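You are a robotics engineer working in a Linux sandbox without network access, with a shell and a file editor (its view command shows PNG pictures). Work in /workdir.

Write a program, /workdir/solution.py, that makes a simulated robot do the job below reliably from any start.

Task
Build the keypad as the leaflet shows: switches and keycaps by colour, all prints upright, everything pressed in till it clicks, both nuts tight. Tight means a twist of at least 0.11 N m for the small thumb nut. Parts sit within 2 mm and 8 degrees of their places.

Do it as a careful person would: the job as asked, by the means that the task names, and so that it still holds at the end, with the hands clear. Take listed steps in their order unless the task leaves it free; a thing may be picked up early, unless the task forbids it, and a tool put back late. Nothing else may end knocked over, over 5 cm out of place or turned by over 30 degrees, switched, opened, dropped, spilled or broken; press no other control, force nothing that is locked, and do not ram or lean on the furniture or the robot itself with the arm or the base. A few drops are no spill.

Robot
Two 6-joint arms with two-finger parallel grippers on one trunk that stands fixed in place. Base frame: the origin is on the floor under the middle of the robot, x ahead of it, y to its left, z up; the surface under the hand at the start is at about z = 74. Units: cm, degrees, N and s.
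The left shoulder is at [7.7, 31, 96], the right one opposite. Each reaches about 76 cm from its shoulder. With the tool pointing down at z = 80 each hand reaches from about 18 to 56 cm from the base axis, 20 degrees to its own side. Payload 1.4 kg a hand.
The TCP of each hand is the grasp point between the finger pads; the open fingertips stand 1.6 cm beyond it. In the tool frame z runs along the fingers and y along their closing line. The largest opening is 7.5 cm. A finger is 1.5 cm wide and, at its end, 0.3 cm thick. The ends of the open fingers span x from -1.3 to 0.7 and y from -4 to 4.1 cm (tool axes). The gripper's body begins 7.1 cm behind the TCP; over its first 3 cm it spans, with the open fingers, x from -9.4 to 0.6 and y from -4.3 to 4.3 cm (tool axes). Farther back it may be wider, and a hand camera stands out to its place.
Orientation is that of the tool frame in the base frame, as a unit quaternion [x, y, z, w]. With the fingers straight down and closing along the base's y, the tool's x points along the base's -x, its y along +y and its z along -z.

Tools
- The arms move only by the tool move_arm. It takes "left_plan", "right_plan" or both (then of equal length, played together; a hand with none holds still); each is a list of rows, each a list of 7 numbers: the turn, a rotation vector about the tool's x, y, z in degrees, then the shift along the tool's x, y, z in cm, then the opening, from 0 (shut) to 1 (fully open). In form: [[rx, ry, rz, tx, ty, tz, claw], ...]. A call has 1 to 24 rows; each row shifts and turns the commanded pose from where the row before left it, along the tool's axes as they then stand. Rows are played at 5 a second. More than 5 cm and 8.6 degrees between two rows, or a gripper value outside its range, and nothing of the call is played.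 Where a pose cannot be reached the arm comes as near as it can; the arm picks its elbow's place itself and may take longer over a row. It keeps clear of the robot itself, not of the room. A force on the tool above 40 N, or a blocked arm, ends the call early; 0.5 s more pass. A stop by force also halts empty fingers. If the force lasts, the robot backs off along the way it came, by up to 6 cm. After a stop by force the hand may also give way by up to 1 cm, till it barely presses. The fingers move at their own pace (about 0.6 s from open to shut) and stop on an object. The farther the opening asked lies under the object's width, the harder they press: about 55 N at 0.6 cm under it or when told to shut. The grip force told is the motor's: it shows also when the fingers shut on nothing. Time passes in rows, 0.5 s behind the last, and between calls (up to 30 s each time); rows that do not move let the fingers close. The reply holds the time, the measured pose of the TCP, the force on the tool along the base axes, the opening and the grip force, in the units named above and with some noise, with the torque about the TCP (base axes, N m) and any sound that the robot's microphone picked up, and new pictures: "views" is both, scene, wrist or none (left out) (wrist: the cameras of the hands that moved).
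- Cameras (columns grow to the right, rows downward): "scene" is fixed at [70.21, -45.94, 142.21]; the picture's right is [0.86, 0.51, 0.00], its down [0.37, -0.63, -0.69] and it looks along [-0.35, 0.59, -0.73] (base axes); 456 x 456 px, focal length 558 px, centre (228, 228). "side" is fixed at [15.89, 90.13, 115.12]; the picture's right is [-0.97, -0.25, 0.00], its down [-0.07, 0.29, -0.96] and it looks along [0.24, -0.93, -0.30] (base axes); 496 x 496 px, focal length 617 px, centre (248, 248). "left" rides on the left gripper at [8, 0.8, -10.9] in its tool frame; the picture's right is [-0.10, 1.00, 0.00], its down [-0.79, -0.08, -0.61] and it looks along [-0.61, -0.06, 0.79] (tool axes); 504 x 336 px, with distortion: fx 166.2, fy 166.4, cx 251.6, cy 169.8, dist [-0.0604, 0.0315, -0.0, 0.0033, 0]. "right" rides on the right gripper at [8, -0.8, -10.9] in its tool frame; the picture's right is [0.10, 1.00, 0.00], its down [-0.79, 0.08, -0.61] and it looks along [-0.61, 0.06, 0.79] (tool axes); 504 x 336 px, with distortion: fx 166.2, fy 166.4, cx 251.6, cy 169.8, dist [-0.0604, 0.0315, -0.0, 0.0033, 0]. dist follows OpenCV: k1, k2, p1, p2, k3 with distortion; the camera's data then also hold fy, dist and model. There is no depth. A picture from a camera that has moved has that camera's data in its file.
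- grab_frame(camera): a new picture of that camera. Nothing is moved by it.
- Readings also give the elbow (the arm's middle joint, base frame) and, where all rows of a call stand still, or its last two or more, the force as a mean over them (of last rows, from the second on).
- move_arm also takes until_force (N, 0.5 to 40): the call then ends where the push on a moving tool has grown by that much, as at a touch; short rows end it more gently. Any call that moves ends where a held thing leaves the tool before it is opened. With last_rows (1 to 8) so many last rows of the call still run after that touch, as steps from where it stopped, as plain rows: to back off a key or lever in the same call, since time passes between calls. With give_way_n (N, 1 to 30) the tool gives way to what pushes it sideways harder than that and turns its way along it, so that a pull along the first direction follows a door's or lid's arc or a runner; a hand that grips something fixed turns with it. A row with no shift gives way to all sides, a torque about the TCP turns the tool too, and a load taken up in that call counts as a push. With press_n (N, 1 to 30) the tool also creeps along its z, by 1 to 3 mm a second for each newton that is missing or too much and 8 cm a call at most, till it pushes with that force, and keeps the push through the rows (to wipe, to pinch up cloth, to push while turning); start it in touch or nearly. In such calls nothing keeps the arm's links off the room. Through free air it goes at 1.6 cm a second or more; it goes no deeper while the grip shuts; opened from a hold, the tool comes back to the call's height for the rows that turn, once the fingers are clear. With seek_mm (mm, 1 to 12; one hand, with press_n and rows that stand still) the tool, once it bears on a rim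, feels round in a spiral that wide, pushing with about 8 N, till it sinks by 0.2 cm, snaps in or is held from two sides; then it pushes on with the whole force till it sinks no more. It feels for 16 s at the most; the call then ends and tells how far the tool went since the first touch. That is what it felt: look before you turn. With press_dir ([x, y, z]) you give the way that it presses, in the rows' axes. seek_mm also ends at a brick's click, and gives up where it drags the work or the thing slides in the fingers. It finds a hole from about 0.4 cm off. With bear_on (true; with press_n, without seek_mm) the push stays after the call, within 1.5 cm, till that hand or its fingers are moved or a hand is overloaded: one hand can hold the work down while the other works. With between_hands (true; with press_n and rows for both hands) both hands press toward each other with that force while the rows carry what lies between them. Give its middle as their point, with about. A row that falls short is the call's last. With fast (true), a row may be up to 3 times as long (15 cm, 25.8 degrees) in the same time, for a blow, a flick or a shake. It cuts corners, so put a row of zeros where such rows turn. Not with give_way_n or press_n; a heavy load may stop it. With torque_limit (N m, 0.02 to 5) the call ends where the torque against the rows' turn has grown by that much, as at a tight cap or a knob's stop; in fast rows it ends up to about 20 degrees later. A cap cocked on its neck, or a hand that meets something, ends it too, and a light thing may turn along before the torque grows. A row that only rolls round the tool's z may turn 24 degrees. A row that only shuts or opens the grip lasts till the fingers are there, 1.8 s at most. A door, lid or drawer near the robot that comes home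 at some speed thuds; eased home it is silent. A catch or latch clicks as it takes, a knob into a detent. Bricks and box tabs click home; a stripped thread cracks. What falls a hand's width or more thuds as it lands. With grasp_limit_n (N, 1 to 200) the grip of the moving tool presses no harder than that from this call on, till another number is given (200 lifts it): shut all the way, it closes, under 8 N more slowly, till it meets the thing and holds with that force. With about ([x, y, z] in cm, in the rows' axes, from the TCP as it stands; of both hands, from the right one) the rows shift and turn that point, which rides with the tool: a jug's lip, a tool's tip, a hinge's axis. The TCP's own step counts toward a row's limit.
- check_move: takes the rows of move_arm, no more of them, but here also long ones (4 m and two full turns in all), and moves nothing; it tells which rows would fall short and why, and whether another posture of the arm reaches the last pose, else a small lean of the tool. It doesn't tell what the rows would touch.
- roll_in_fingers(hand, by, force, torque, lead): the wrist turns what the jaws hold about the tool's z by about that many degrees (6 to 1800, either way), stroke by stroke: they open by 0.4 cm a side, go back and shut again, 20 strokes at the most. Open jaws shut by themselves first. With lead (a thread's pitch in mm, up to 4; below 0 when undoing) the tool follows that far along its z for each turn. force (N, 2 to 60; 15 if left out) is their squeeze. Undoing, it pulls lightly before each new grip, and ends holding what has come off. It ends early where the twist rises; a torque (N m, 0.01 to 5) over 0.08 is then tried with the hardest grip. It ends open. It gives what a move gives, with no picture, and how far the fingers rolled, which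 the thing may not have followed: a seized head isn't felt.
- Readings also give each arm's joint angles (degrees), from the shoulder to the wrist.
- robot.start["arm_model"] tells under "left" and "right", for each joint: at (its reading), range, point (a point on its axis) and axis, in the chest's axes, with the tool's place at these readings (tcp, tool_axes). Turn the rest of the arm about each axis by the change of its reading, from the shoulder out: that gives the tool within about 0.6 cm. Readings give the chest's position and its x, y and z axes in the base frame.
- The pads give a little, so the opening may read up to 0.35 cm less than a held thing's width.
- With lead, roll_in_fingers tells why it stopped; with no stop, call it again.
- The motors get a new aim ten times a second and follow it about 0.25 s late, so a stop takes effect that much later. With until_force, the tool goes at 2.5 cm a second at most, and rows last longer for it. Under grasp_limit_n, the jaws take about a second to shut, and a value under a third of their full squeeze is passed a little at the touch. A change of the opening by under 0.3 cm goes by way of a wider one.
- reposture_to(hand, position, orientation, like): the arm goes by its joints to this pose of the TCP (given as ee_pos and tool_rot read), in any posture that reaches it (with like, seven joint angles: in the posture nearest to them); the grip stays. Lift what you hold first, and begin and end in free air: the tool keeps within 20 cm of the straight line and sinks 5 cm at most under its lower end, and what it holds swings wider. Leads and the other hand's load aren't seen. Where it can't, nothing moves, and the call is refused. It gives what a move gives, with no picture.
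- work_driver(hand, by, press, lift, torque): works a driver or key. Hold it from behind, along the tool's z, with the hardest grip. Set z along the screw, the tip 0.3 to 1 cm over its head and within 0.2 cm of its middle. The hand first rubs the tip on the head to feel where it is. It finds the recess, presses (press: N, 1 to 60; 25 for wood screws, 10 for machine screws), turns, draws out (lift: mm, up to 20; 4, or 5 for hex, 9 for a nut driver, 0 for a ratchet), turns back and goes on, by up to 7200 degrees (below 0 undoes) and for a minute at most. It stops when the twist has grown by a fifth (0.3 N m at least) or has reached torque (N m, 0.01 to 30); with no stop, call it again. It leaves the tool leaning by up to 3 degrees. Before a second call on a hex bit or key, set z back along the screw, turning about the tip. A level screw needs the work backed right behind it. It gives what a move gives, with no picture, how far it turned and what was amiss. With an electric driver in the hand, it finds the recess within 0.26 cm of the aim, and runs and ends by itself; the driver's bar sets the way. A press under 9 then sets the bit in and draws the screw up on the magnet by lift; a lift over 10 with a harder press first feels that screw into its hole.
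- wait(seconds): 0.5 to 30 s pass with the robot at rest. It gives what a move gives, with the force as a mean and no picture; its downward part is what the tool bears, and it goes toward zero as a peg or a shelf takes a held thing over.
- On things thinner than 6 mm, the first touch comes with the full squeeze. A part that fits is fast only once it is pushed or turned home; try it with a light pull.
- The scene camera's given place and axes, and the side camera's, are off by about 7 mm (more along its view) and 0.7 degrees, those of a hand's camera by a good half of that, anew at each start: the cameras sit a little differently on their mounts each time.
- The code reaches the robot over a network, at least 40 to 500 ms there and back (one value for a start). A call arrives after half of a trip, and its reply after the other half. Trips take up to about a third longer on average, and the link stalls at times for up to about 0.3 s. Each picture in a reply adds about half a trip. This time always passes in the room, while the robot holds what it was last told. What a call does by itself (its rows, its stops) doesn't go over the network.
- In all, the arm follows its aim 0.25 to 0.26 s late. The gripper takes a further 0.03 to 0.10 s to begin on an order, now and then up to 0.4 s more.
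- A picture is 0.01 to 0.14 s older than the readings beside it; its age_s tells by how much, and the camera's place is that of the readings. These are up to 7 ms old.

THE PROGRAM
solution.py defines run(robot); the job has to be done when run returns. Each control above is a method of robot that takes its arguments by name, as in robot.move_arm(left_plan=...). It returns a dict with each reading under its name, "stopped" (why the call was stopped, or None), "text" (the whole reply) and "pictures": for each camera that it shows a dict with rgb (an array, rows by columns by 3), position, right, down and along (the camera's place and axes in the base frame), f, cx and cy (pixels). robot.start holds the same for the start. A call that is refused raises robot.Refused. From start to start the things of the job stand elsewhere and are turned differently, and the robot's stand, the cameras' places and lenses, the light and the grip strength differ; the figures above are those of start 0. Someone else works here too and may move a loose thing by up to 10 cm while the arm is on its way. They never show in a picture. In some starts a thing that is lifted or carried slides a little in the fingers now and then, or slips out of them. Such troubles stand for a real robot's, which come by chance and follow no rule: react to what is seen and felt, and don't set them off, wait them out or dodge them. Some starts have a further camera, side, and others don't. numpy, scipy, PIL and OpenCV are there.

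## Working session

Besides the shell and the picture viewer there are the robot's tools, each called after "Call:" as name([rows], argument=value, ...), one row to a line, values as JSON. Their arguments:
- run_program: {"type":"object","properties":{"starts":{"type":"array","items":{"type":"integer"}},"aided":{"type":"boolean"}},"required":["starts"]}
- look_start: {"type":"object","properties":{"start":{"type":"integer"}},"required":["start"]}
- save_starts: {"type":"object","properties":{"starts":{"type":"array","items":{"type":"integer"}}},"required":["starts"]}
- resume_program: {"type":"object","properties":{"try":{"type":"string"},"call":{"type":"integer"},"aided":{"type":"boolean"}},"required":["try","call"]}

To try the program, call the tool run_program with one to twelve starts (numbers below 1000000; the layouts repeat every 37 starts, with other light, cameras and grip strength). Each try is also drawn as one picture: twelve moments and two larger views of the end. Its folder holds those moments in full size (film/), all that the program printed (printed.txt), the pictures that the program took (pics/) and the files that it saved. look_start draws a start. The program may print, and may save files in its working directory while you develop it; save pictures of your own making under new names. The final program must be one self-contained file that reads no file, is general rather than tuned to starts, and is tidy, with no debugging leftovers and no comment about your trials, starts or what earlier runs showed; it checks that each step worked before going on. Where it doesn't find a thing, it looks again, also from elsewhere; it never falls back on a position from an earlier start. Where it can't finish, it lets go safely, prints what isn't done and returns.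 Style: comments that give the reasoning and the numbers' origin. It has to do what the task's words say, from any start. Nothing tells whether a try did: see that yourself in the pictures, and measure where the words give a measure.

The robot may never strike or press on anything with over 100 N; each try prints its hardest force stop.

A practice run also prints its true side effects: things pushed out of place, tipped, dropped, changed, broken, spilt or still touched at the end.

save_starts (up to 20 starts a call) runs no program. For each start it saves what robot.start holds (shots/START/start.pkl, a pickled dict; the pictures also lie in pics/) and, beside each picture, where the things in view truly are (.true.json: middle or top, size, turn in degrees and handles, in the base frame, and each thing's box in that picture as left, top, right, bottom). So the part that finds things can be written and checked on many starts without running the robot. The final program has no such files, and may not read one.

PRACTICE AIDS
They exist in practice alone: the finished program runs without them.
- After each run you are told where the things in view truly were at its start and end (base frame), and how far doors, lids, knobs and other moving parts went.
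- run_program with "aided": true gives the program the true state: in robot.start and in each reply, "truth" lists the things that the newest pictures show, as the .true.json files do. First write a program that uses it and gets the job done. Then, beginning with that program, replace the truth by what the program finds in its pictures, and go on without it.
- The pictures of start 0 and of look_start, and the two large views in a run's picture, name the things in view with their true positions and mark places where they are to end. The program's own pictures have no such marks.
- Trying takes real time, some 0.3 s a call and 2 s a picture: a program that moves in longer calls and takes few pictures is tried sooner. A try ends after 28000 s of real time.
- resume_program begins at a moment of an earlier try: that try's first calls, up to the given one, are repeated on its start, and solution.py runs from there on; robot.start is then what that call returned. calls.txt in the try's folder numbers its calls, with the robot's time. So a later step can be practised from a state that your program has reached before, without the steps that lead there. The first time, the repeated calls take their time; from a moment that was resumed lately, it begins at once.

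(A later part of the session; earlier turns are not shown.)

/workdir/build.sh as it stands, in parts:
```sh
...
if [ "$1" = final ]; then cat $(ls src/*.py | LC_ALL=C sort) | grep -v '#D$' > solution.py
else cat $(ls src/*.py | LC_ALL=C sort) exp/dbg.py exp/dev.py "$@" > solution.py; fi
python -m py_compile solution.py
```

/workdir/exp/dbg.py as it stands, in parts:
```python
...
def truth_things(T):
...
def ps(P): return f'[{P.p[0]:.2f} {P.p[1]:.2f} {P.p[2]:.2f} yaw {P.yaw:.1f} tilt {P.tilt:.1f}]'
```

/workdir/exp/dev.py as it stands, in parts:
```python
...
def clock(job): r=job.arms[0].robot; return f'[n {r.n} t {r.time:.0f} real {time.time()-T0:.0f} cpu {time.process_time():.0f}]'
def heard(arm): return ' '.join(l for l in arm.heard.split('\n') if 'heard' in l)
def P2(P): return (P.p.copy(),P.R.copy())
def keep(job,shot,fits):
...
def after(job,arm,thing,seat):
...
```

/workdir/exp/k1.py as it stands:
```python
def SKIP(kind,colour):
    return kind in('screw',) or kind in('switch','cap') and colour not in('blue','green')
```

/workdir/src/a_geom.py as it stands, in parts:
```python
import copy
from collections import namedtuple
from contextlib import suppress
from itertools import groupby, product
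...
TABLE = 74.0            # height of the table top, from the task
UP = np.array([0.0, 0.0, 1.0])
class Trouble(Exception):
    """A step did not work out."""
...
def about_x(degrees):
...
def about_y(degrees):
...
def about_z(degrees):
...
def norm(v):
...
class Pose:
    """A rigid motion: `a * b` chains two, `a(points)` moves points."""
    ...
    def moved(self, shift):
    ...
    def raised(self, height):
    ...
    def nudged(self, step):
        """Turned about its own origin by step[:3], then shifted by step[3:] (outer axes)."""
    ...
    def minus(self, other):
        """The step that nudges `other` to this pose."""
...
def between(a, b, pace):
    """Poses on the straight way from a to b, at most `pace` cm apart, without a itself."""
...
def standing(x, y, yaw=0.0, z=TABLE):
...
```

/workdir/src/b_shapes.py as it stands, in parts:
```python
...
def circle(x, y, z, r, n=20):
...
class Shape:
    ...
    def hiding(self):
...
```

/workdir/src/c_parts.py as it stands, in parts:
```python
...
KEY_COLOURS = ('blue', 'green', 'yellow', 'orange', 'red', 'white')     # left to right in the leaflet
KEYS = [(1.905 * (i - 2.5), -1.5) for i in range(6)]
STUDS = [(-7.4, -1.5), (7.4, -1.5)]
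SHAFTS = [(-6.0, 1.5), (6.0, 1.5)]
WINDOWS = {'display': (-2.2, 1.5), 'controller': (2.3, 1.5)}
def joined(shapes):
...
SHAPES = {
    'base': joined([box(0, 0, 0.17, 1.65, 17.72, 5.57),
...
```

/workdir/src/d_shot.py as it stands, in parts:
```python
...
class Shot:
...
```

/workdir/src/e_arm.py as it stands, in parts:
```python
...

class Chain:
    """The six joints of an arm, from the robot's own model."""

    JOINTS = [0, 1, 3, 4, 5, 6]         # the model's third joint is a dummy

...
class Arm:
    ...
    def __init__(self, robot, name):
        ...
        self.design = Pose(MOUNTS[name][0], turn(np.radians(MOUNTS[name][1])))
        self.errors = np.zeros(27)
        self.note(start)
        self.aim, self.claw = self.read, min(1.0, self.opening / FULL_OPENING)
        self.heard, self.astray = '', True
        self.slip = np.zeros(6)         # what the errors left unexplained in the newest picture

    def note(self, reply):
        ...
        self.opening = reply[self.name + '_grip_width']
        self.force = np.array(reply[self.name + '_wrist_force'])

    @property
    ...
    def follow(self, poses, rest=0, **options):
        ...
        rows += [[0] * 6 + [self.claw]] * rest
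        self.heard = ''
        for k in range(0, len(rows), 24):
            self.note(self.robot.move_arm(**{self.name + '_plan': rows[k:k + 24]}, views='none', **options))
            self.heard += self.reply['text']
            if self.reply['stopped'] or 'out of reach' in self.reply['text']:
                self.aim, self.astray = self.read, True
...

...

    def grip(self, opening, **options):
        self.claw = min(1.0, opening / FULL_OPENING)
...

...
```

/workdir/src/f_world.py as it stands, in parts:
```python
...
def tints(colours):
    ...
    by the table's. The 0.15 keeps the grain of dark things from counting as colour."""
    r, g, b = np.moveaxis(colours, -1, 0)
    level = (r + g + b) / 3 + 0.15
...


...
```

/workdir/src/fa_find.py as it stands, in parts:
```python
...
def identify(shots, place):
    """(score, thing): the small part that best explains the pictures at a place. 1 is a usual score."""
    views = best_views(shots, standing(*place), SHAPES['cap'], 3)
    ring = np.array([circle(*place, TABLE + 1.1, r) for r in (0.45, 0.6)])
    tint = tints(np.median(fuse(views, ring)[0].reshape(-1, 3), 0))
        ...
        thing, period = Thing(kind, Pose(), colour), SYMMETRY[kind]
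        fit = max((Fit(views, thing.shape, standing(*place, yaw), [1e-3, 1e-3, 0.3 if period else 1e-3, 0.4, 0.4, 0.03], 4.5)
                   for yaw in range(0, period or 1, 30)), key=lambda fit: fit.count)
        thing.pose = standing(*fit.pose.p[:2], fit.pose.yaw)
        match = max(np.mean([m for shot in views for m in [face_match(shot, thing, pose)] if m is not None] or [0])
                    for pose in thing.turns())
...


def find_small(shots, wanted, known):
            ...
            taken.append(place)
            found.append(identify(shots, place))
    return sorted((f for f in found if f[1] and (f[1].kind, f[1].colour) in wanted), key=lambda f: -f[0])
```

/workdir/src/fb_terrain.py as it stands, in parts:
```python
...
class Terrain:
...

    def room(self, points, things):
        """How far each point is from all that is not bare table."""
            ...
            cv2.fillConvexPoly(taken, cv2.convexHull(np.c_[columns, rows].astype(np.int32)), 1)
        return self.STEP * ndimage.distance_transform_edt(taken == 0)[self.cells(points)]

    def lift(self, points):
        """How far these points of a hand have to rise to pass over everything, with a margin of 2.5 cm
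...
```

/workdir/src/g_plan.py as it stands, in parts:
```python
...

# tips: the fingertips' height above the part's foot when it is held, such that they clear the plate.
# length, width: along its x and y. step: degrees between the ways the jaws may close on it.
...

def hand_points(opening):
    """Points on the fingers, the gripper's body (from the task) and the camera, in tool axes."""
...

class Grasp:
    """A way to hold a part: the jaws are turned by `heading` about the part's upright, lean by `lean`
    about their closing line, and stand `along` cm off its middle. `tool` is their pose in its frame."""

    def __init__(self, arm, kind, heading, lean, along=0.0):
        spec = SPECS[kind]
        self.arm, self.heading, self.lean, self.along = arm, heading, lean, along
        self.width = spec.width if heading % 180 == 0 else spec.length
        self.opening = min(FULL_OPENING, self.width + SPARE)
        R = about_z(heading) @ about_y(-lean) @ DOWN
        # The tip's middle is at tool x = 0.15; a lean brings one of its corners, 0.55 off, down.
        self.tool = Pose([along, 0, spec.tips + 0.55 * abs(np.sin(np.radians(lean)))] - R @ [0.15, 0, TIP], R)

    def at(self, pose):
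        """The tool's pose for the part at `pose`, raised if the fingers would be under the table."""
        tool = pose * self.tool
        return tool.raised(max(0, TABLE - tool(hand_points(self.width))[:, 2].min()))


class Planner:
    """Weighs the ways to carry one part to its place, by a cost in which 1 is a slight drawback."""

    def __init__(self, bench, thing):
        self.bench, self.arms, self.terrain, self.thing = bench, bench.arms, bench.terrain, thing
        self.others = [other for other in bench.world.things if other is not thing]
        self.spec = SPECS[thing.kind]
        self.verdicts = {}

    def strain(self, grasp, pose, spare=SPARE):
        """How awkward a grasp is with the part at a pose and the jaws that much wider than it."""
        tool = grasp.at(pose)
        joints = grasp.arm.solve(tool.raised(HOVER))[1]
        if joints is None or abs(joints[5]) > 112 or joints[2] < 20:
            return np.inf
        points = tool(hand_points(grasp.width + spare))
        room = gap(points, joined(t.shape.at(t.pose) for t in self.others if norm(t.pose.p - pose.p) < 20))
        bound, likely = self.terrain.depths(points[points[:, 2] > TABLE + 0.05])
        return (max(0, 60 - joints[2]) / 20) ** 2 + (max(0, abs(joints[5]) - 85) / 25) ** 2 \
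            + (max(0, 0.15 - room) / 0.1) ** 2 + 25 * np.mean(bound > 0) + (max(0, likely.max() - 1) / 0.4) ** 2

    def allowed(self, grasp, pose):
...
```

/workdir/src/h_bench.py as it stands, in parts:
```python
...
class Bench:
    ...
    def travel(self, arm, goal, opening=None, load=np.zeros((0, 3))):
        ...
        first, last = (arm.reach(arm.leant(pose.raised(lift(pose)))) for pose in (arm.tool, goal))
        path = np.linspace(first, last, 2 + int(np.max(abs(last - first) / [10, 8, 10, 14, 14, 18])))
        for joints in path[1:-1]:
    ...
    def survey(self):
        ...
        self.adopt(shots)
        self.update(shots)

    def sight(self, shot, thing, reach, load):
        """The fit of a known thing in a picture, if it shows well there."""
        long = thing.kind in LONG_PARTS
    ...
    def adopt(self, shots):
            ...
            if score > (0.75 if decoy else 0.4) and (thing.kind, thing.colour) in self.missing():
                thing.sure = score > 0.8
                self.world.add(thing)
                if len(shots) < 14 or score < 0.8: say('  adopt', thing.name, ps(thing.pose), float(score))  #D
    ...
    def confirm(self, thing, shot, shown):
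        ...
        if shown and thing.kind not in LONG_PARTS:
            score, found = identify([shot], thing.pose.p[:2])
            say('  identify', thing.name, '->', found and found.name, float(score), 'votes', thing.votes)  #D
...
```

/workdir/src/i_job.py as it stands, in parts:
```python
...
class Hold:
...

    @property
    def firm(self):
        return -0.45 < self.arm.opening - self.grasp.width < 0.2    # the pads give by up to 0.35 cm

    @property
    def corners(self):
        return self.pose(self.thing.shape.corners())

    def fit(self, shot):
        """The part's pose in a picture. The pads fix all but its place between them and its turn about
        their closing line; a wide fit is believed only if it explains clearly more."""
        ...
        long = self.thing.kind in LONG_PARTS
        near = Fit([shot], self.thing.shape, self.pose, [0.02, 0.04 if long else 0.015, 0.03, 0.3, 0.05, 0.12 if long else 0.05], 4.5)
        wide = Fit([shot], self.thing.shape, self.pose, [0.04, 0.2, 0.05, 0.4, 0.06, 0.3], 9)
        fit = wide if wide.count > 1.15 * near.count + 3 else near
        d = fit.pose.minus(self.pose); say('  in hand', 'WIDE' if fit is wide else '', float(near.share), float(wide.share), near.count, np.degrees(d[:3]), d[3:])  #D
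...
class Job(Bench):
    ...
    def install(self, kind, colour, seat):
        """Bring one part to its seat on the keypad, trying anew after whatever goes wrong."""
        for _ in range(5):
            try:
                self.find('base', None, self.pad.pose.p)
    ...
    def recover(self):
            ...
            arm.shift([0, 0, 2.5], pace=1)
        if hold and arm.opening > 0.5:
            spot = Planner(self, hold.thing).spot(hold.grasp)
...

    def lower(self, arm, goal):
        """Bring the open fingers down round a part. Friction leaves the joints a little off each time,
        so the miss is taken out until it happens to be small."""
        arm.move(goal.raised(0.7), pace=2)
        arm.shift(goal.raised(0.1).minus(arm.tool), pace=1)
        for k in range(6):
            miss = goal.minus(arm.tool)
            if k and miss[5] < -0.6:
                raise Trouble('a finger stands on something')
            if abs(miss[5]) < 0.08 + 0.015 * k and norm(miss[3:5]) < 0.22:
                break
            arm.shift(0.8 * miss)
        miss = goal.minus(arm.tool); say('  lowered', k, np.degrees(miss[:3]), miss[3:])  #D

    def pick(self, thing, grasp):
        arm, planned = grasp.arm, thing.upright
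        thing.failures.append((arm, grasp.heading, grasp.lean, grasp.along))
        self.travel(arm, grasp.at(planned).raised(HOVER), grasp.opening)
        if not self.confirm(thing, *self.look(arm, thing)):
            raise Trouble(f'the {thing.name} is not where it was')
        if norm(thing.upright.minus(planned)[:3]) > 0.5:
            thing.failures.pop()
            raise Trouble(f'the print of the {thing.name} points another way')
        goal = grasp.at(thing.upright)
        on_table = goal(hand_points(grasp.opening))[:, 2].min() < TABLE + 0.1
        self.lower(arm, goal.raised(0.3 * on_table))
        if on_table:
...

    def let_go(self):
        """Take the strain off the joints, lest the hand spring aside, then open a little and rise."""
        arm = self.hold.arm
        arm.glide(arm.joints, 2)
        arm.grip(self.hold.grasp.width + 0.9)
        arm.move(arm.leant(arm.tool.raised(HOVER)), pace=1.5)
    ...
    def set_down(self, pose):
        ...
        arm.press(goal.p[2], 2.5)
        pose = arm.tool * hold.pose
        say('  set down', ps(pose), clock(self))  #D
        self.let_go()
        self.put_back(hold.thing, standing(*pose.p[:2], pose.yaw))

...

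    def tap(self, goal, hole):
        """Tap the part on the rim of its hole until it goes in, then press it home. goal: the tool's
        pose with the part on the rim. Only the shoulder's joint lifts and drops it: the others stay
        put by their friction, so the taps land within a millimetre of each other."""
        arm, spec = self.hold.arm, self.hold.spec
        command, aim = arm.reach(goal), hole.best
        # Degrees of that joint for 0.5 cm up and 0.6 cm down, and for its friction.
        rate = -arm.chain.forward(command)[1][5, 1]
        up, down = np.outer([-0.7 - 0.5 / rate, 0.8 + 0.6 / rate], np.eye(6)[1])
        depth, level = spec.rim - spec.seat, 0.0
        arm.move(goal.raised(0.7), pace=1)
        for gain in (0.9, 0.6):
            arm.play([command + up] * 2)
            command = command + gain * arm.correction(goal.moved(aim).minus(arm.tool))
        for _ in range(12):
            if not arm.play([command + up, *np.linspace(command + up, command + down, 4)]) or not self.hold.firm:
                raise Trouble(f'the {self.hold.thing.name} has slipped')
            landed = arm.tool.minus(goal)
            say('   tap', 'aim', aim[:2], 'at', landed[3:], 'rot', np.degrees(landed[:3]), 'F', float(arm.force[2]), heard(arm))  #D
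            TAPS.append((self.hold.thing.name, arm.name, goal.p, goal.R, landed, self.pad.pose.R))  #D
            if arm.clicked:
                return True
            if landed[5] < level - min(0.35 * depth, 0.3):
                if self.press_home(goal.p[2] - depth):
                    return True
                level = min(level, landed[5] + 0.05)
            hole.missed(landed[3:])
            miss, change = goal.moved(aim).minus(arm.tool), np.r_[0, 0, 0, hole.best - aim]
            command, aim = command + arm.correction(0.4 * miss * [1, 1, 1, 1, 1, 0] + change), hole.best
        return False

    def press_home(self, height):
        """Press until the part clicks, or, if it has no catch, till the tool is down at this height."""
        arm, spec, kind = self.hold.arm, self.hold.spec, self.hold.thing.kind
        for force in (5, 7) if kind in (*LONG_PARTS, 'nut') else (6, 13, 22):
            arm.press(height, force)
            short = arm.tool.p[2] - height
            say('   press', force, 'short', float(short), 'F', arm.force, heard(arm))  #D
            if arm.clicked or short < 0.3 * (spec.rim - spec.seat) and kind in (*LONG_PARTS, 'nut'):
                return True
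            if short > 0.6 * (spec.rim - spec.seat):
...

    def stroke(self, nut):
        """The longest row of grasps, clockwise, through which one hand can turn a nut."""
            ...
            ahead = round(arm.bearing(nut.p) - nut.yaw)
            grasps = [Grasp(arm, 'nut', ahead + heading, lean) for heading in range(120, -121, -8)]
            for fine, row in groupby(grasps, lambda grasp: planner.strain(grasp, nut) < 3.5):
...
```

```bash
cd /workdir; cat > tools/ed.py <<'E'
def sub(f,a,b):
    f='/workdir/'+f; s=open(f).read(); assert s.count(a)==1,(f,s.count(a),a[:80]); open(f,'w').write(s.replace(a,b))
def cut(f,start,end,b):
    """replace from `start` up to (not including) `end`"""
    f='/workdir/'+f; s=open(f).read(); assert s.count(start)==1,(f,s.count(start),start); i=s.index(start); j=s.index(end,i+1) if end else len(s); open(f,'w').write(s[:i]+b+s[j:])
E
python - <<'E'
import sys; sys.path.insert(0,'tools')
from ed import *
sub('src/a_geom.py','import copy\n','import copy\nimport re\n')
sub('src/f_world.py',"    r, g, b = np.moveaxis(colours, -1, 0)","    r, g, b = np.moveaxis(np.maximum(colours, 0), -1, 0)")
# ---- arm
sub('src/e_arm.py','''

class Chain:''','''# The robot keeps a ball round each gripper and one round its camera (middle in tool axes, radius)
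# off the front top edge (x, z) of its own body. Fitted to the answers of check_move.
BALLS = [((-4.3, 0, -5.8), 9.7), ((8.3, 0, -12.1), 4.9)]
BODY = np.array([13.9, 83.0])


def body_room(read):
    return min(norm(np.maximum(read(middle)[::2] - BODY, 0)) - radius for middle, radius in BALLS)


class Chain:''')
sub('src/e_arm.py','''        self.errors = np.zeros(27)
        self.note(start)
        self.aim, self.claw = self.read, min(1.0, self.opening / FULL_OPENING)
        self.heard, self.astray = '', True
''','''        self.errors, self.sounds = np.zeros(27), []
        self.note(start)
        self.aim, self.claw, self.astray = self.read, min(1.0, self.opening / FULL_OPENING), True
''')
sub('src/e_arm.py','''        self.force = np.array(reply[self.name + '_wrist_force'])
''','''        self.force = np.array(reply[self.name + '_wrist_force'])  #D
        self.sounds += re.findall('snap|pop', ' '.join(re.findall('heard:.*', reply['text'])))
''')
sub('src/e_arm.py',"        self.heard = ''\n","")
sub('src/e_arm.py',"            self.heard += self.reply['text']\n","")
cut('src/e_arm.py','''    @property
    def clicked''','    def grip(','''    @property
    def clicked(self):
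        """A catch snaps as it takes, and pops as it lets go again."""
        return self.sounds[-1:] == ['snap']

    def ease(self):
        """Take most of the push off, lest the hand spring aside. A little stays: a catch holds little pull."""
        self.glide(self.joints + self.lead(self.joints, 1.5), 3)

''')
sub('exp/dev.py',"for l in arm.heard.split('\\n')","for l in arm.reply['text'].split('\\n')")
# ---- planner
cut('src/g_plan.py','# tips: the fingertips','def hand_points','''# Where the jaws take a part. x, y, tips: the place of the fingertips in its frame, high enough to clear
# the plate. length, width: what the jaws span along its x and y. step: degrees between the ways
# they may close on it. side: how far they are tipped about its x.
Handle = namedtuple('Handle', 'tips length width step x y side', defaults=(0, 0, 0))
# symmetry: the least turn that makes no difference. rim, seat: the height of its foot above the table
# when it just misses its place, and when it is in. play: by how much it may be off and still go in.
Spec = namedtuple('Spec', 'handle symmetry rim seat play')
SPECS = {'board': Spec(Handle(-0.17, 16.8, 5.6, 180), 360, 3.25, 1.77, 0.10),
         'plate': Spec(Handle(0.0, 16.8, 5.6, 180), 360, 3.25, 2.0, 0.10),
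         'nut': Spec(Handle(0.25, 1.6, 1.6, 30), 30, 3.32, 2.9, 0.06),
         'display': Spec(Handle(0.75, 3.9, 1.85, 90), 360, 2.42, 1.97, 0.07),
         'controller': Spec(Handle(0.75, 3.4, 1.75, 90), 360, 2.42, 1.97, 0.06),
         'switch': Spec(Handle(0.6, 1.55, 1.55, 90), 90, 2.42, 1.97, 0.09),
         'cap': Spec(Handle(0.2, 1.8, 1.8, 90), 360, 3.45, 3.17, 0.12),
         'knob': Spec(Handle(0.4, 1.95, 1.95, 30), 30, 3.7, 2.9, 0.12)}
LEANS = (0, 8, -8, 16, -16, 24, 32, 39)     # at more than that the back of the finger meets the table
HOVER = 2.5             # the hand looks from so far above a grasp
SPARE = 1.4             # and opens so much wider than the part


def handles(kind):
    """A small part is held by its middle, a long one also off it. Where that is out of reach, the board
    can be lifted by a shaft and the plate with the jaws tipped, which is good for carrying only."""
    middle = SPECS[kind].handle
    if kind == 'board':
        return [middle._replace(x=x) for x in (0, -4, 4)] + [Handle(0.85, 0.6, 0.6, 30, x, y) for x, y in SHAFTS]
    if kind == 'plate':
        return [middle._replace(x=x, side=side) for x in (0, -4, 4) for side in (0, -8, 8, -16, 16)]
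    return [middle]


''')
cut('src/g_plan.py','class Grasp:',None,'''class Grasp:
    """A way to hold a part by a handle: the jaws are turned by `heading` about the part's upright,
    and lean by `lean` about their closing line. `tool` is their pose in the part's frame."""

    def __init__(self, arm, handle, heading, lean):
        self.arm, self.handle, self.heading, self.lean = arm, handle, heading, lean
        self.key, self.rough = (arm, handle, lean, heading), bool(handle.y or handle.side)
        self.width = handle.width if heading % 180 == 0 else handle.length
        self.opening = min(FULL_OPENING, self.width + SPARE)
        R = about_x(handle.side) @ about_z(heading) @ about_y(-lean) @ DOWN
        # The tip's middle is at tool x = 0.15; a lean brings one of its corners, 0.55 off, down.
        # With the jaws tipped, the higher finger still has to reach the part's foot.
        height = handle.tips + abs(np.sin(np.radians([lean, handle.side]))) @ [0.55, -self.width / 2]
        self.tool = Pose([handle.x, handle.y, height] - R @ [0.15, 0, TIP], R)

    def shortfall(self, pose):
        """By how much the table keeps the fingers off their place, with the part at a pose."""
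        return max(0, TABLE - (pose * self.tool)(hand_points(self.width))[:, 2].min())

    def at(self, pose):
        return (pose * self.tool).raised(self.shortfall(pose))


class Planner:
    """Weighs the ways to carry one part to its place, by a cost in which 1 is a slight drawback."""

    def __init__(self, bench, thing):
        self.bench, self.terrain, self.thing = bench, bench.terrain, thing
        self.others = [other for other in bench.world.things if other is not thing]
        self.spec, self.long = SPECS[thing.kind], thing.kind in LONG_PARTS
        self.verdicts, self.neighbours = {}, {}

    def around(self, pose):
        """The shape of the other things near a pose."""
        if pose not in self.neighbours:
            self.neighbours[pose] = joined(t.shape.hiding().at(t.pose) for t in self.others
                                           if norm(t.pose.p - pose.p) < 8 + 9 * self.long + 9 * (t.kind in LONG_PARTS))
        return self.neighbours[pose]

    def strain(self, grasp, pose, spare=SPARE):
        """How awkward a grasp is with the part at a pose and the jaws that much wider than it."""
        tool = grasp.at(pose)
        points = tool(hand_points(grasp.width + spare))
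        bound, likely = self.terrain.depths(points[points[:, 2] > TABLE + 0.05])
        if likely.max() > 2:
            return np.inf
        read, joints = grasp.arm.solve(tool.raised(HOVER))
        if joints is None or abs(joints[5]) > 112 or joints[2] < 20:
            return np.inf
        body = body_room(read.raised(-HOVER))
        if body < -0.3:
            return np.inf
        # Each term: how far something falls below what is comfortable, in units of a slight drawback.
        lacks = [(60 - joints[2]) / 20, (abs(joints[5]) - 85) / 25, (1.0 - body) / 0.4, grasp.shortfall(pose) / 0.07,
                 (0.15 - gap(points, self.around(pose))) / 0.1, (likely.max() - 1) / 0.4, (min(bound.max(), 5) - 1) / 2.5]
        return np.sum(np.maximum(lacks, 0) ** 2) + 25 * np.mean(bound > 0)

    def allowed(self, grasp, pose):
        key = grasp, pose
        if key not in self.verdicts:
            tool = grasp.at(pose)
            self.verdicts[key] = grasp.arm.solve(tool)[0] and self.bench.allows(grasp.arm, tool.raised(HOVER), tool)
        return self.verdicts[key]

    def options(self, pose, placing):
        """(cost, grasp) of all that reaches the part at a pose, the cheapest first. A lean costs, above all
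        in placing, as it flattens the camera's view and lets the wrist give way."""
        found = []
        for arm, handle, lean in product(self.bench.arms, handles(self.thing.kind), LEANS):
            for heading in range(0, 360, handle.step):
                grasp = Grasp(arm, handle, heading, lean)
                if norm((pose(grasp.tool.p) - arm.shoulder)[:2]) < 56 + lean / 3 and not (placing and grasp.rough):
                    cost = self.strain(grasp, pose, 0.6 if placing else SPARE) + abs(handle.x) / 5 + abs(handle.side) / 8 \\
                        + (1 if placing else 0.3) * ((lean / 20) ** 2 + abs(lean) / 40)
                    found.append((cost + 2 * self.thing.failures.count(grasp.key), grasp))
        return sorted((option for option in found if option[0] < np.inf), key=lambda option: option[0])

    def spots(self, *arms):
        """(cost, pose) of places to set the part down, handy for these arms. There is seldom room
        for a long part on the table, but it can lie across the keypad, above all the small ones."""
        places = self.terrain.points[::4, ::4, 0].reshape(-1, 3).astype(float)
        cost = sum(((np.hypot(*(places - arm.shoulder)[:, :2].T) - 38) / 6) ** 2 for arm in arms) \\
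            + (np.maximum(0, 32 - places[:, 0]) / 4) ** 2 + (np.maximum(0, abs(places[:, 1]) - 22) / 4) ** 2
        size = np.array([self.spec.handle.length, self.spec.handle.width, 0]) / 2
        outline = size * [(x, y, 0) for x in np.linspace(-1, 1, 13) for y in (-1, 0, 1)]
        found, free = [], self.terrain.free(self.others)
        for yaw in range(0, 360, 30):
            room = free[self.terrain.cells(places[:, None] + outline @ about_z(yaw).T)].min(1)
            total = cost + np.where(room > 0.5, (np.maximum(0, 2.6 - room) / 0.6) ** 2, np.inf)
            found += [(0.2 * total[k], standing(*places[k, :2], yaw)) for k in np.argsort(total)[:2] if total[k] < np.inf]
        if self.long and self.bench.pad in self.others:
            for yaw in (70, 90, 110, 250, 270, 290):
                pose = self.bench.pad.pose * standing(0, 0, yaw, self.spec.seat - 0.1)
                found.append(((min(0, gap(pose.raised(0.2)(outline), self.around(pose))) / 0.1) ** 2, pose))
        return found

    def spot(self, grasp):
        """Where best to set the part down from a grasp."""
        spots = [(cost + self.strain(grasp, pose), pose) for cost, pose in self.spots(grasp.arm)]
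        return next((pose for cost, pose in sorted(spots, key=lambda spot: spot[0])
                     if cost < np.inf and self.allowed(grasp, pose)), None)

    def detours(self, picks, places):
        """Plans in which the part is set down once and taken anew."""
        def best(options, spot):
            return sorted(((cost + self.strain(grasp, spot), grasp) for cost, grasp in options), key=lambda o: o[0])[:2]
        n = 40 if self.long else 5
        return [(cost + s + t, a, b, spot) for cost, spot in self.spots(picks[0][1].arm, places[0][1].arm)
                for (s, a), (t, b) in product(best(picks[:n], spot), best(places[:n], spot))]

    def plan(self, target):
        """(grasp, pose, final): how to pick the part up, where to put it, and whether that is the target.
        The pose may differ from the target by a turn that the part's symmetry allows."""
        source = self.thing.upright
        picks, places = self.options(source, False), self.options(target, True)
        plans = [(s + t, a, b, None) for s, a in picks for t, b in places
                 if a.key[:3] == b.key[:3] and (a.heading - b.heading) % self.spec.symmetry == 0]
        extra = 5 if self.long else 2.5         # what a detour costs
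        if picks and places and min([plan[0] for plan in plans] + [np.inf]) > picks[0][0] + places[0][0] + extra - 1:
            plans += [(cost + extra, *rest) for cost, *rest in self.detours(picks, places)]
        for cost, a, b, spot in sorted(plans, key=lambda plan: plan[0])[:60]:
            if cost < np.inf and self.allowed(a, source) and self.allowed(b, target) \\
                    and (not spot or self.allowed(a, spot) and self.allowed(b, spot)):
                say('  plan', self.thing.name, 'cost', float(cost), a.arm.name, a.heading, a.lean, tuple(a.handle)[4:], 'direct' if not spot else ('via', ps(spot), b.arm.name, b.heading, b.lean, b.handle.x))  #D
                return a, spot or target * Pose(R=about_z(b.heading - a.heading)), not spot
        raise Trouble(f'no hand can bring the {self.thing.name} to its place')
''')
cut('src/fb_terrain.py','    def room(self','        taken =','''    def free(self, things):
        """How far each cell is from all that is not bare table."""
''')
sub('src/fb_terrain.py',"ndimage.distance_transform_edt(taken == 0)[self.cells(points)]","ndimage.distance_transform_edt(taken == 0)")
sub('src/fb_terrain.py',"    def lift(self",'''    def crowded(self, place):
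        """Do tall things stand round a place? Then what looks like a part there may be a bit of them."""
        return np.mean(self.bound[self.cells(circle(*place, 2.4))] > TABLE + 3.5) > 0.3

    def lift(self''')
# ---- bench
sub('src/h_bench.py',"        path = np.linspace(first, last, 2 + int(np.max(abs(last - first) / [10, 8, 10, 14, 14, 18])))",
"        pace = np.array([10, 8, 10, 14, 14, 18]) * (0.55 if len(load) else 1)    # degrees a row; gently with a part\n        path = np.linspace(first, last, 2 + int(np.max(abs(last - first) / pace)))")
sub('src/h_bench.py',"        self.update(shots)\n","""        self.update(shots)
        for thing in self.world.things:
            thing.sure &= thing.kind in LONG_PARTS or not self.terrain.crowded(thing.pose.p)
""")
sub('src/h_bench.py',"                thing.sure = score > 0.8\n","                thing.sure = score > 0.8 and not (len(shots) < 3 and self.terrain.crowded(thing.pose.p))\n")
sub('src/h_bench.py',"identify([shot], thing.pose.p[:2])","identify([shot], thing.pose.p)")
sub('src/fa_find.py',"best_views(shots, standing(*place), SHAPES['cap'], 3)","best_views(shots, Pose(place), SHAPES['cap'], 3)")
sub('src/fa_find.py',"circle(*place, TABLE + 1.1, r)","circle(*place + 1.1 * UP, r)")
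sub('src/fa_find.py',"standing(*place, yaw), [1e-3","Pose(place, about_z(yaw)), [1e-3")
sub('src/fa_find.py',"standing(*fit.pose.p[:2], fit.pose.yaw)\n        match","standing(*fit.pose.p[:2], fit.pose.yaw, place[2])\n        match")
sub('src/fa_find.py',"found.append(identify(shots, place))","found.append(identify(shots, np.r_[place, TABLE]))")
# ---- job
sub('src/i_job.py',"for _ in range(5):\n            try:","for _ in range(8):\n            try:")
sub('src/i_job.py',"if hold and arm.opening > 0.5:","if hold and arm.opening > 0.3:")
cut('src/i_job.py','    def lower(self','    def pick(','''    def lower(self, arm, goal):
        """Bring the fingers down to a pose. Friction holds the joints back, so the miss is taken out step by
        step. It would take a centimetre of command to turn them round, so from too low they come anew."""
        offset = np.zeros(6)
        for k in range(5):
            start = arm.chain.forward(arm.reach(goal))[0].nudged(offset)
            arm.follow(between(arm.aim, start.raised(1.5), 2) + [start.raised(0.6)])
            for gain in (0.8, 0.7, 0.7, 0.7, 0.7):
                miss = goal.minus(arm.tool)
                if gain < 0.8 and miss[5] > -0.08 - 0.02 * k:
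                    break
                arm.shift(miss * [1, 1, 1, 1, 1, gain], pace=1)
            miss = goal.minus(arm.tool)
            say('  lowered', k, np.degrees(miss[:3]), miss[3:])  #D
            if miss[5] < -0.5:
                raise Trouble('a finger stands on something')
            if miss[5] < 0.1 + 0.03 * k and norm(miss[3:5]) < 0.22 + 0.04 * k:
                return
            offset = (arm.aim.minus(start) + offset + 0.5 * miss) * [1, 1, 1, 1, 1, 0]
        raise Trouble('the fingers do not come to their place')

''')
sub('src/i_job.py',"thing.failures.append((arm, grasp.heading, grasp.lean, grasp.along))","thing.failures.append(grasp.key)")
sub('src/i_job.py',"        on_table = goal(hand_points(grasp.opening))[:, 2].min() < TABLE + 0.1\n","        on_table = goal(hand_points(grasp.opening))[:, 2].min() < TABLE + 0.1\n")
sub('src/i_job.py',"        near = Fit([shot], self.thing.shape, self.pose, [0.02, 0.04 if long else 0.015, 0.03, 0.3, 0.05, 0.12 if long else 0.05], 4.5)\n        wide = Fit([shot], self.thing.shape, self.pose, [0.04, 0.2, 0.05, 0.4, 0.06, 0.3], 9)",
"""        near = Fit([shot], self.thing.shape, self.pose, [0.02, 0.04 if long else 0.015, 0.03, 0.3, 0.05, 0.12 if long else 0.05], 4.5)
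        wide = Fit([shot], self.thing.shape, self.pose, [0.15, 0.15, 0.1, 0.4, 0.3, 0.4] if self.grasp.rough
                   else [0.04, 0.12, 0.05, 0.4, 0.06, 0.3], 9)""")
sub('src/i_job.py',"fit = wide if wide.count > 1.15 * near.count + 3 else near","fit = wide if wide.count > 1.2 * near.count + 5 else near")
cut('src/i_job.py','    def let_go(self','        arm.grip(self.hold.grasp.width','''    def let_go(self):
        arm = self.hold.arm
        arm.ease()
''')
sub('src/i_job.py',"""        pose = arm.tool * hold.pose
        say('  set down', ps(pose), clock(self))  #D
        self.let_go()
        self.put_back(hold.thing, standing(*pose.p[:2], pose.yaw))""","""        left = arm.tool * hold.pose
        say('  set down', ps(left), clock(self))  #D
        self.let_go()
        self.put_back(hold.thing, standing(*left.p[:2], left.yaw, pose.p[2]))""")
cut('src/i_job.py','    def tap(self','    def stroke(','''    def tap(self, goal, hole):
        """Tap the part on the rim of its hole until it goes in. goal: the tool's pose with the part on
        the rim. Only the shoulder's joint lifts and drops it: the others stay put by their friction,
        so the taps land within a millimetre of each other."""
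        arm, spec, cap = self.hold.arm, self.hold.spec, self.hold.thing.kind == 'cap'
        command, depth = arm.reach(goal), spec.rim - spec.seat
        # Degrees of that joint for 0.5 cm up and 0.6 cm down, and for its friction.
        rate = -arm.chain.forward(command)[1][5, 1]
        up, down = np.outer([-0.7 - 0.5 / rate, 0.8 + 0.6 / rate], np.eye(6)[1])
        # The first tap is meant to miss, and tells the rim's height. A cap sinks too little to be judged by that.
        aims = [hole.best] if cap else [self.pad.pose.R @ [0, -0.35, 0], hole.best]
        level = 0.15 if cap else None
        arm.sounds.append('')
        arm.move(goal.moved(aims[0]).raised(0.7), pace=1)
        command = arm.reach(goal.moved(aims[0]))
        for _ in range(13):
            if aims:
                aim = aims.pop(0)
                for gain in (0.9, 0.6):
                    arm.play([command + up] * 2)
                    command = command + gain * arm.correction(goal.moved(aim).minus(arm.tool))
            if not arm.play([command + up, *np.linspace(command + up, command + down, 4)]) or not self.hold.firm:
                raise Trouble(f'the {self.hold.thing.name} has slipped')
            landed = arm.tool.minus(goal)
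            say('   tap' if level is not None else '   ref', 'aim', aim[:2], 'at', landed[3:], 'F', float(arm.force[2]), heard(arm))  #D
            TAPS.append((self.hold.thing.name, arm.name, goal.p, goal.R, landed, self.pad.pose.R, level is None, self.hold.pose.p, arm.mount.p))  #D
            if level is None:
                level = min(landed[5], 0.3)
            if arm.clicked or landed[5] < level - 0.15 * (not cap) and self.press_in(goal.p[2] + level - depth):
                TAPS.append('in')  #D
                return True
            hole.missed(landed[3:])
            if not aims:
                miss, change = goal.moved(aim).minus(arm.tool), np.r_[0, 0, 0, hole.best - aim]
                command, aim = command + arm.correction(0.4 * miss * [1, 1, 1, 1, 1, 0] + change), hole.best
        return False

    def press_in(self, height):
        """Press lightly. The part is in if it clicks, or if the tool gets most of the way to this height."""
        arm, spec = self.hold.arm, self.hold.spec
        arm.press(max(height, arm.tool.p[2] - 1), 6)
        short = arm.tool.p[2] - height
        say('   press short', float(short), 'F', arm.force, heard(arm))  #D
        return arm.clicked or self.hold.thing.kind != 'cap' and short < 0.4 * (spec.rim - spec.seat)

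    def finish(self, seat):
        """Let go of a part that is in, see that it is home, and make it one with the keypad."""
        thing, arm = self.hold.thing, self.hold.arm
        d = (arm.tool * self.hold.pose).minus(self.pad.pose * seat); say('  IN', thing.name, arm.name, 'residual', d[3:] @ arm.tool.R, d[3:] @ self.pad.pose.R, clock(self))  #D
        pose = Pose((arm.tool * self.hold.pose).p, (self.pad.pose * seat).R)
        self.let_go()
        shape = thing.shape.at(seat)
        if thing.kind in LONG_PARTS:
            self.check_level(arm, thing, seat)
            self.pad.colour = thing.colour
            self.pad.shape = shape + (self.pad.shape if thing.kind == 'board' else self.pad.shape.hiding())
        elif thing.kind == 'nut' or arm.clicked or self.poke(arm, thing, pose):
            self.pad.shape += shape.hiding()
        else:
            after(self, arm, thing, seat)  #D
            self.put_back(thing, self.pad.pose * seat.raised(0.1))
            thing.votes = -0.3 * np.eye(len(thing.votes))[0]    # a catch takes only with the print upright
            raise Trouble(f'the {thing.name} does not click')
        after(self, arm, thing, seat)  #D

    def poke(self, arm, thing, pose):
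        """Press on a part with the shut fingertips till it clicks. Out of the jaws it finds its own middle."""
        R = arm.tool.R
        top = pose([0, 0, thing.shape.corners()[:, 2].max()])
        goal = Pose(top - R @ [0.15 - np.clip(1.5 * R[2, 0], -0.35, 0.35), 0, TIP], R)      # by the tip's lower end
        arm.grip(0)
        self.lower(arm, goal.raised(0.5))
        for force in (7, 13, 20):
            arm.press(goal.p[2], force)
            say('   poke', force, goal.minus(arm.tool)[3:], 'F', arm.force, heard(arm))  #D
            if arm.clicked:
                break
        arm.ease()
        arm.move(arm.leant(goal.raised(HOVER)), pace=1.5)
        return arm.clicked

    def check_level(self, arm, thing, seat):
        """Board and plate make no click, so a picture has to show that they are down on both studs.
        On a stud's tip they would be 1.3 cm higher there."""
        pose = self.pad.pose * seat
        shot = self.look(arm, load=thing.shape.hiding().at(pose))[0]
        fits = [Fit([shot], thing.shape, pose * Pose([0, 0, 0.65 * abs(ends)], about_y(5 * ends)), [0.05, 0.1, 0.05, 0.4, 0.4, 0.5], 6)
                for ends in (0, -1, 1)]
        fit = max(fits, key=lambda fit: fit.count * (1.2 if fit is fits[0] else 1))
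        studs = np.c_[STUDS, [0, 0]]
        off = fit.pose(studs) - pose(studs)
        say('  level', [f.count for f in fits], float(fit.share), off.ravel())  #D
        if fit.share < 0.3 or np.linalg.norm(off, axis=1).max() > 0.7:
            self.put_back(thing, fit.pose)
            raise Trouble(f'the {thing.name} does not lie flat on its studs')

''')
sub('src/i_job.py',"Grasp(arm, 'nut', ahead + heading, lean)","Grasp(arm, planner.spec.handle, ahead + heading, lean)")
E
grep -n "spec\.\(tips\|width\|length\|step\)" src/*.py; ./build.sh exp/k1.py
cat > tools/s13.py <<'E'
from lib import *
import types
OUT=[]
def say(*a): OUT.append(' '.join(f'{x:.1f}' if isinstance(x,float) else str(x) for x in a[1:]))
def seat_of(th,n):
    xy={'board':(0,0),'plate':(0,0),'nut':STUDS[n%2],'knob':SHAFTS[n%2]}.get(th.kind) or WINDOWS.get(th.kind) or KEYS[KEY_COLOURS.index(th.colour)]
    return Pose([*xy,SPECS[th.kind].seat])
for s in map(int,sys.argv[1:]):
    st=pickle.load(open(f'/workdir/shots/{s}/start.pkl','rb')); rob=FakeRobot(st); arms=[Arm(rob,n) for n in('left','right')]
    T=json.load(open(glob.glob(f'/workdir/shots/{s}/pics/*scene*.true.json')[0]))['things']; TT=truth_things(T); te=Terrain(); te.bound=te.likely=np.full(te.bound.shape,TABLE); te.edge=15
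    te.free=lambda things:np.zeros(te.bound.shape)
    pad=TT[0]; t0=time.time(); OUT.clear()
    b=types.SimpleNamespace(arms=arms,terrain=te,pad=pad,world=types.SimpleNamespace(things=list(TT)),allows=lambda *a:True)
    for th in TT[1:3]:
        th.pose=standing(*th.pose.p[:2],th.pose.yaw,75.2)
        try: Planner(b,th).plan(pad.pose*seat_of(th,0))
        except Trouble as e: OUT.append(str(e))
        b.world.things.remove(th)
    print(s,'|'.join(OUT).replace("'",'').replace(' tilt 0.0',''),'%.1f'%(time.time()-t0))
E
cd tools; export OMP_NUM_THREADS=1; (python s13.py 0 2 3 4 5 7 12 13 14 > /tmp/a &  python s13.py 16 19 22 23 24 25 30 34 36 > /tmp/b; wait); cat /tmp/a /tmp/b
```

```text
0  4.8
2  7.3
3  4.6
4  7.7
5  5.3
7  7.2
12  5.7
13  8.3
14  5.0
16  9.6
19  5.2
22  7.0
23  8.3
24  4.8
25  4.7
30  4.5
34  7.5
36  8.3
```

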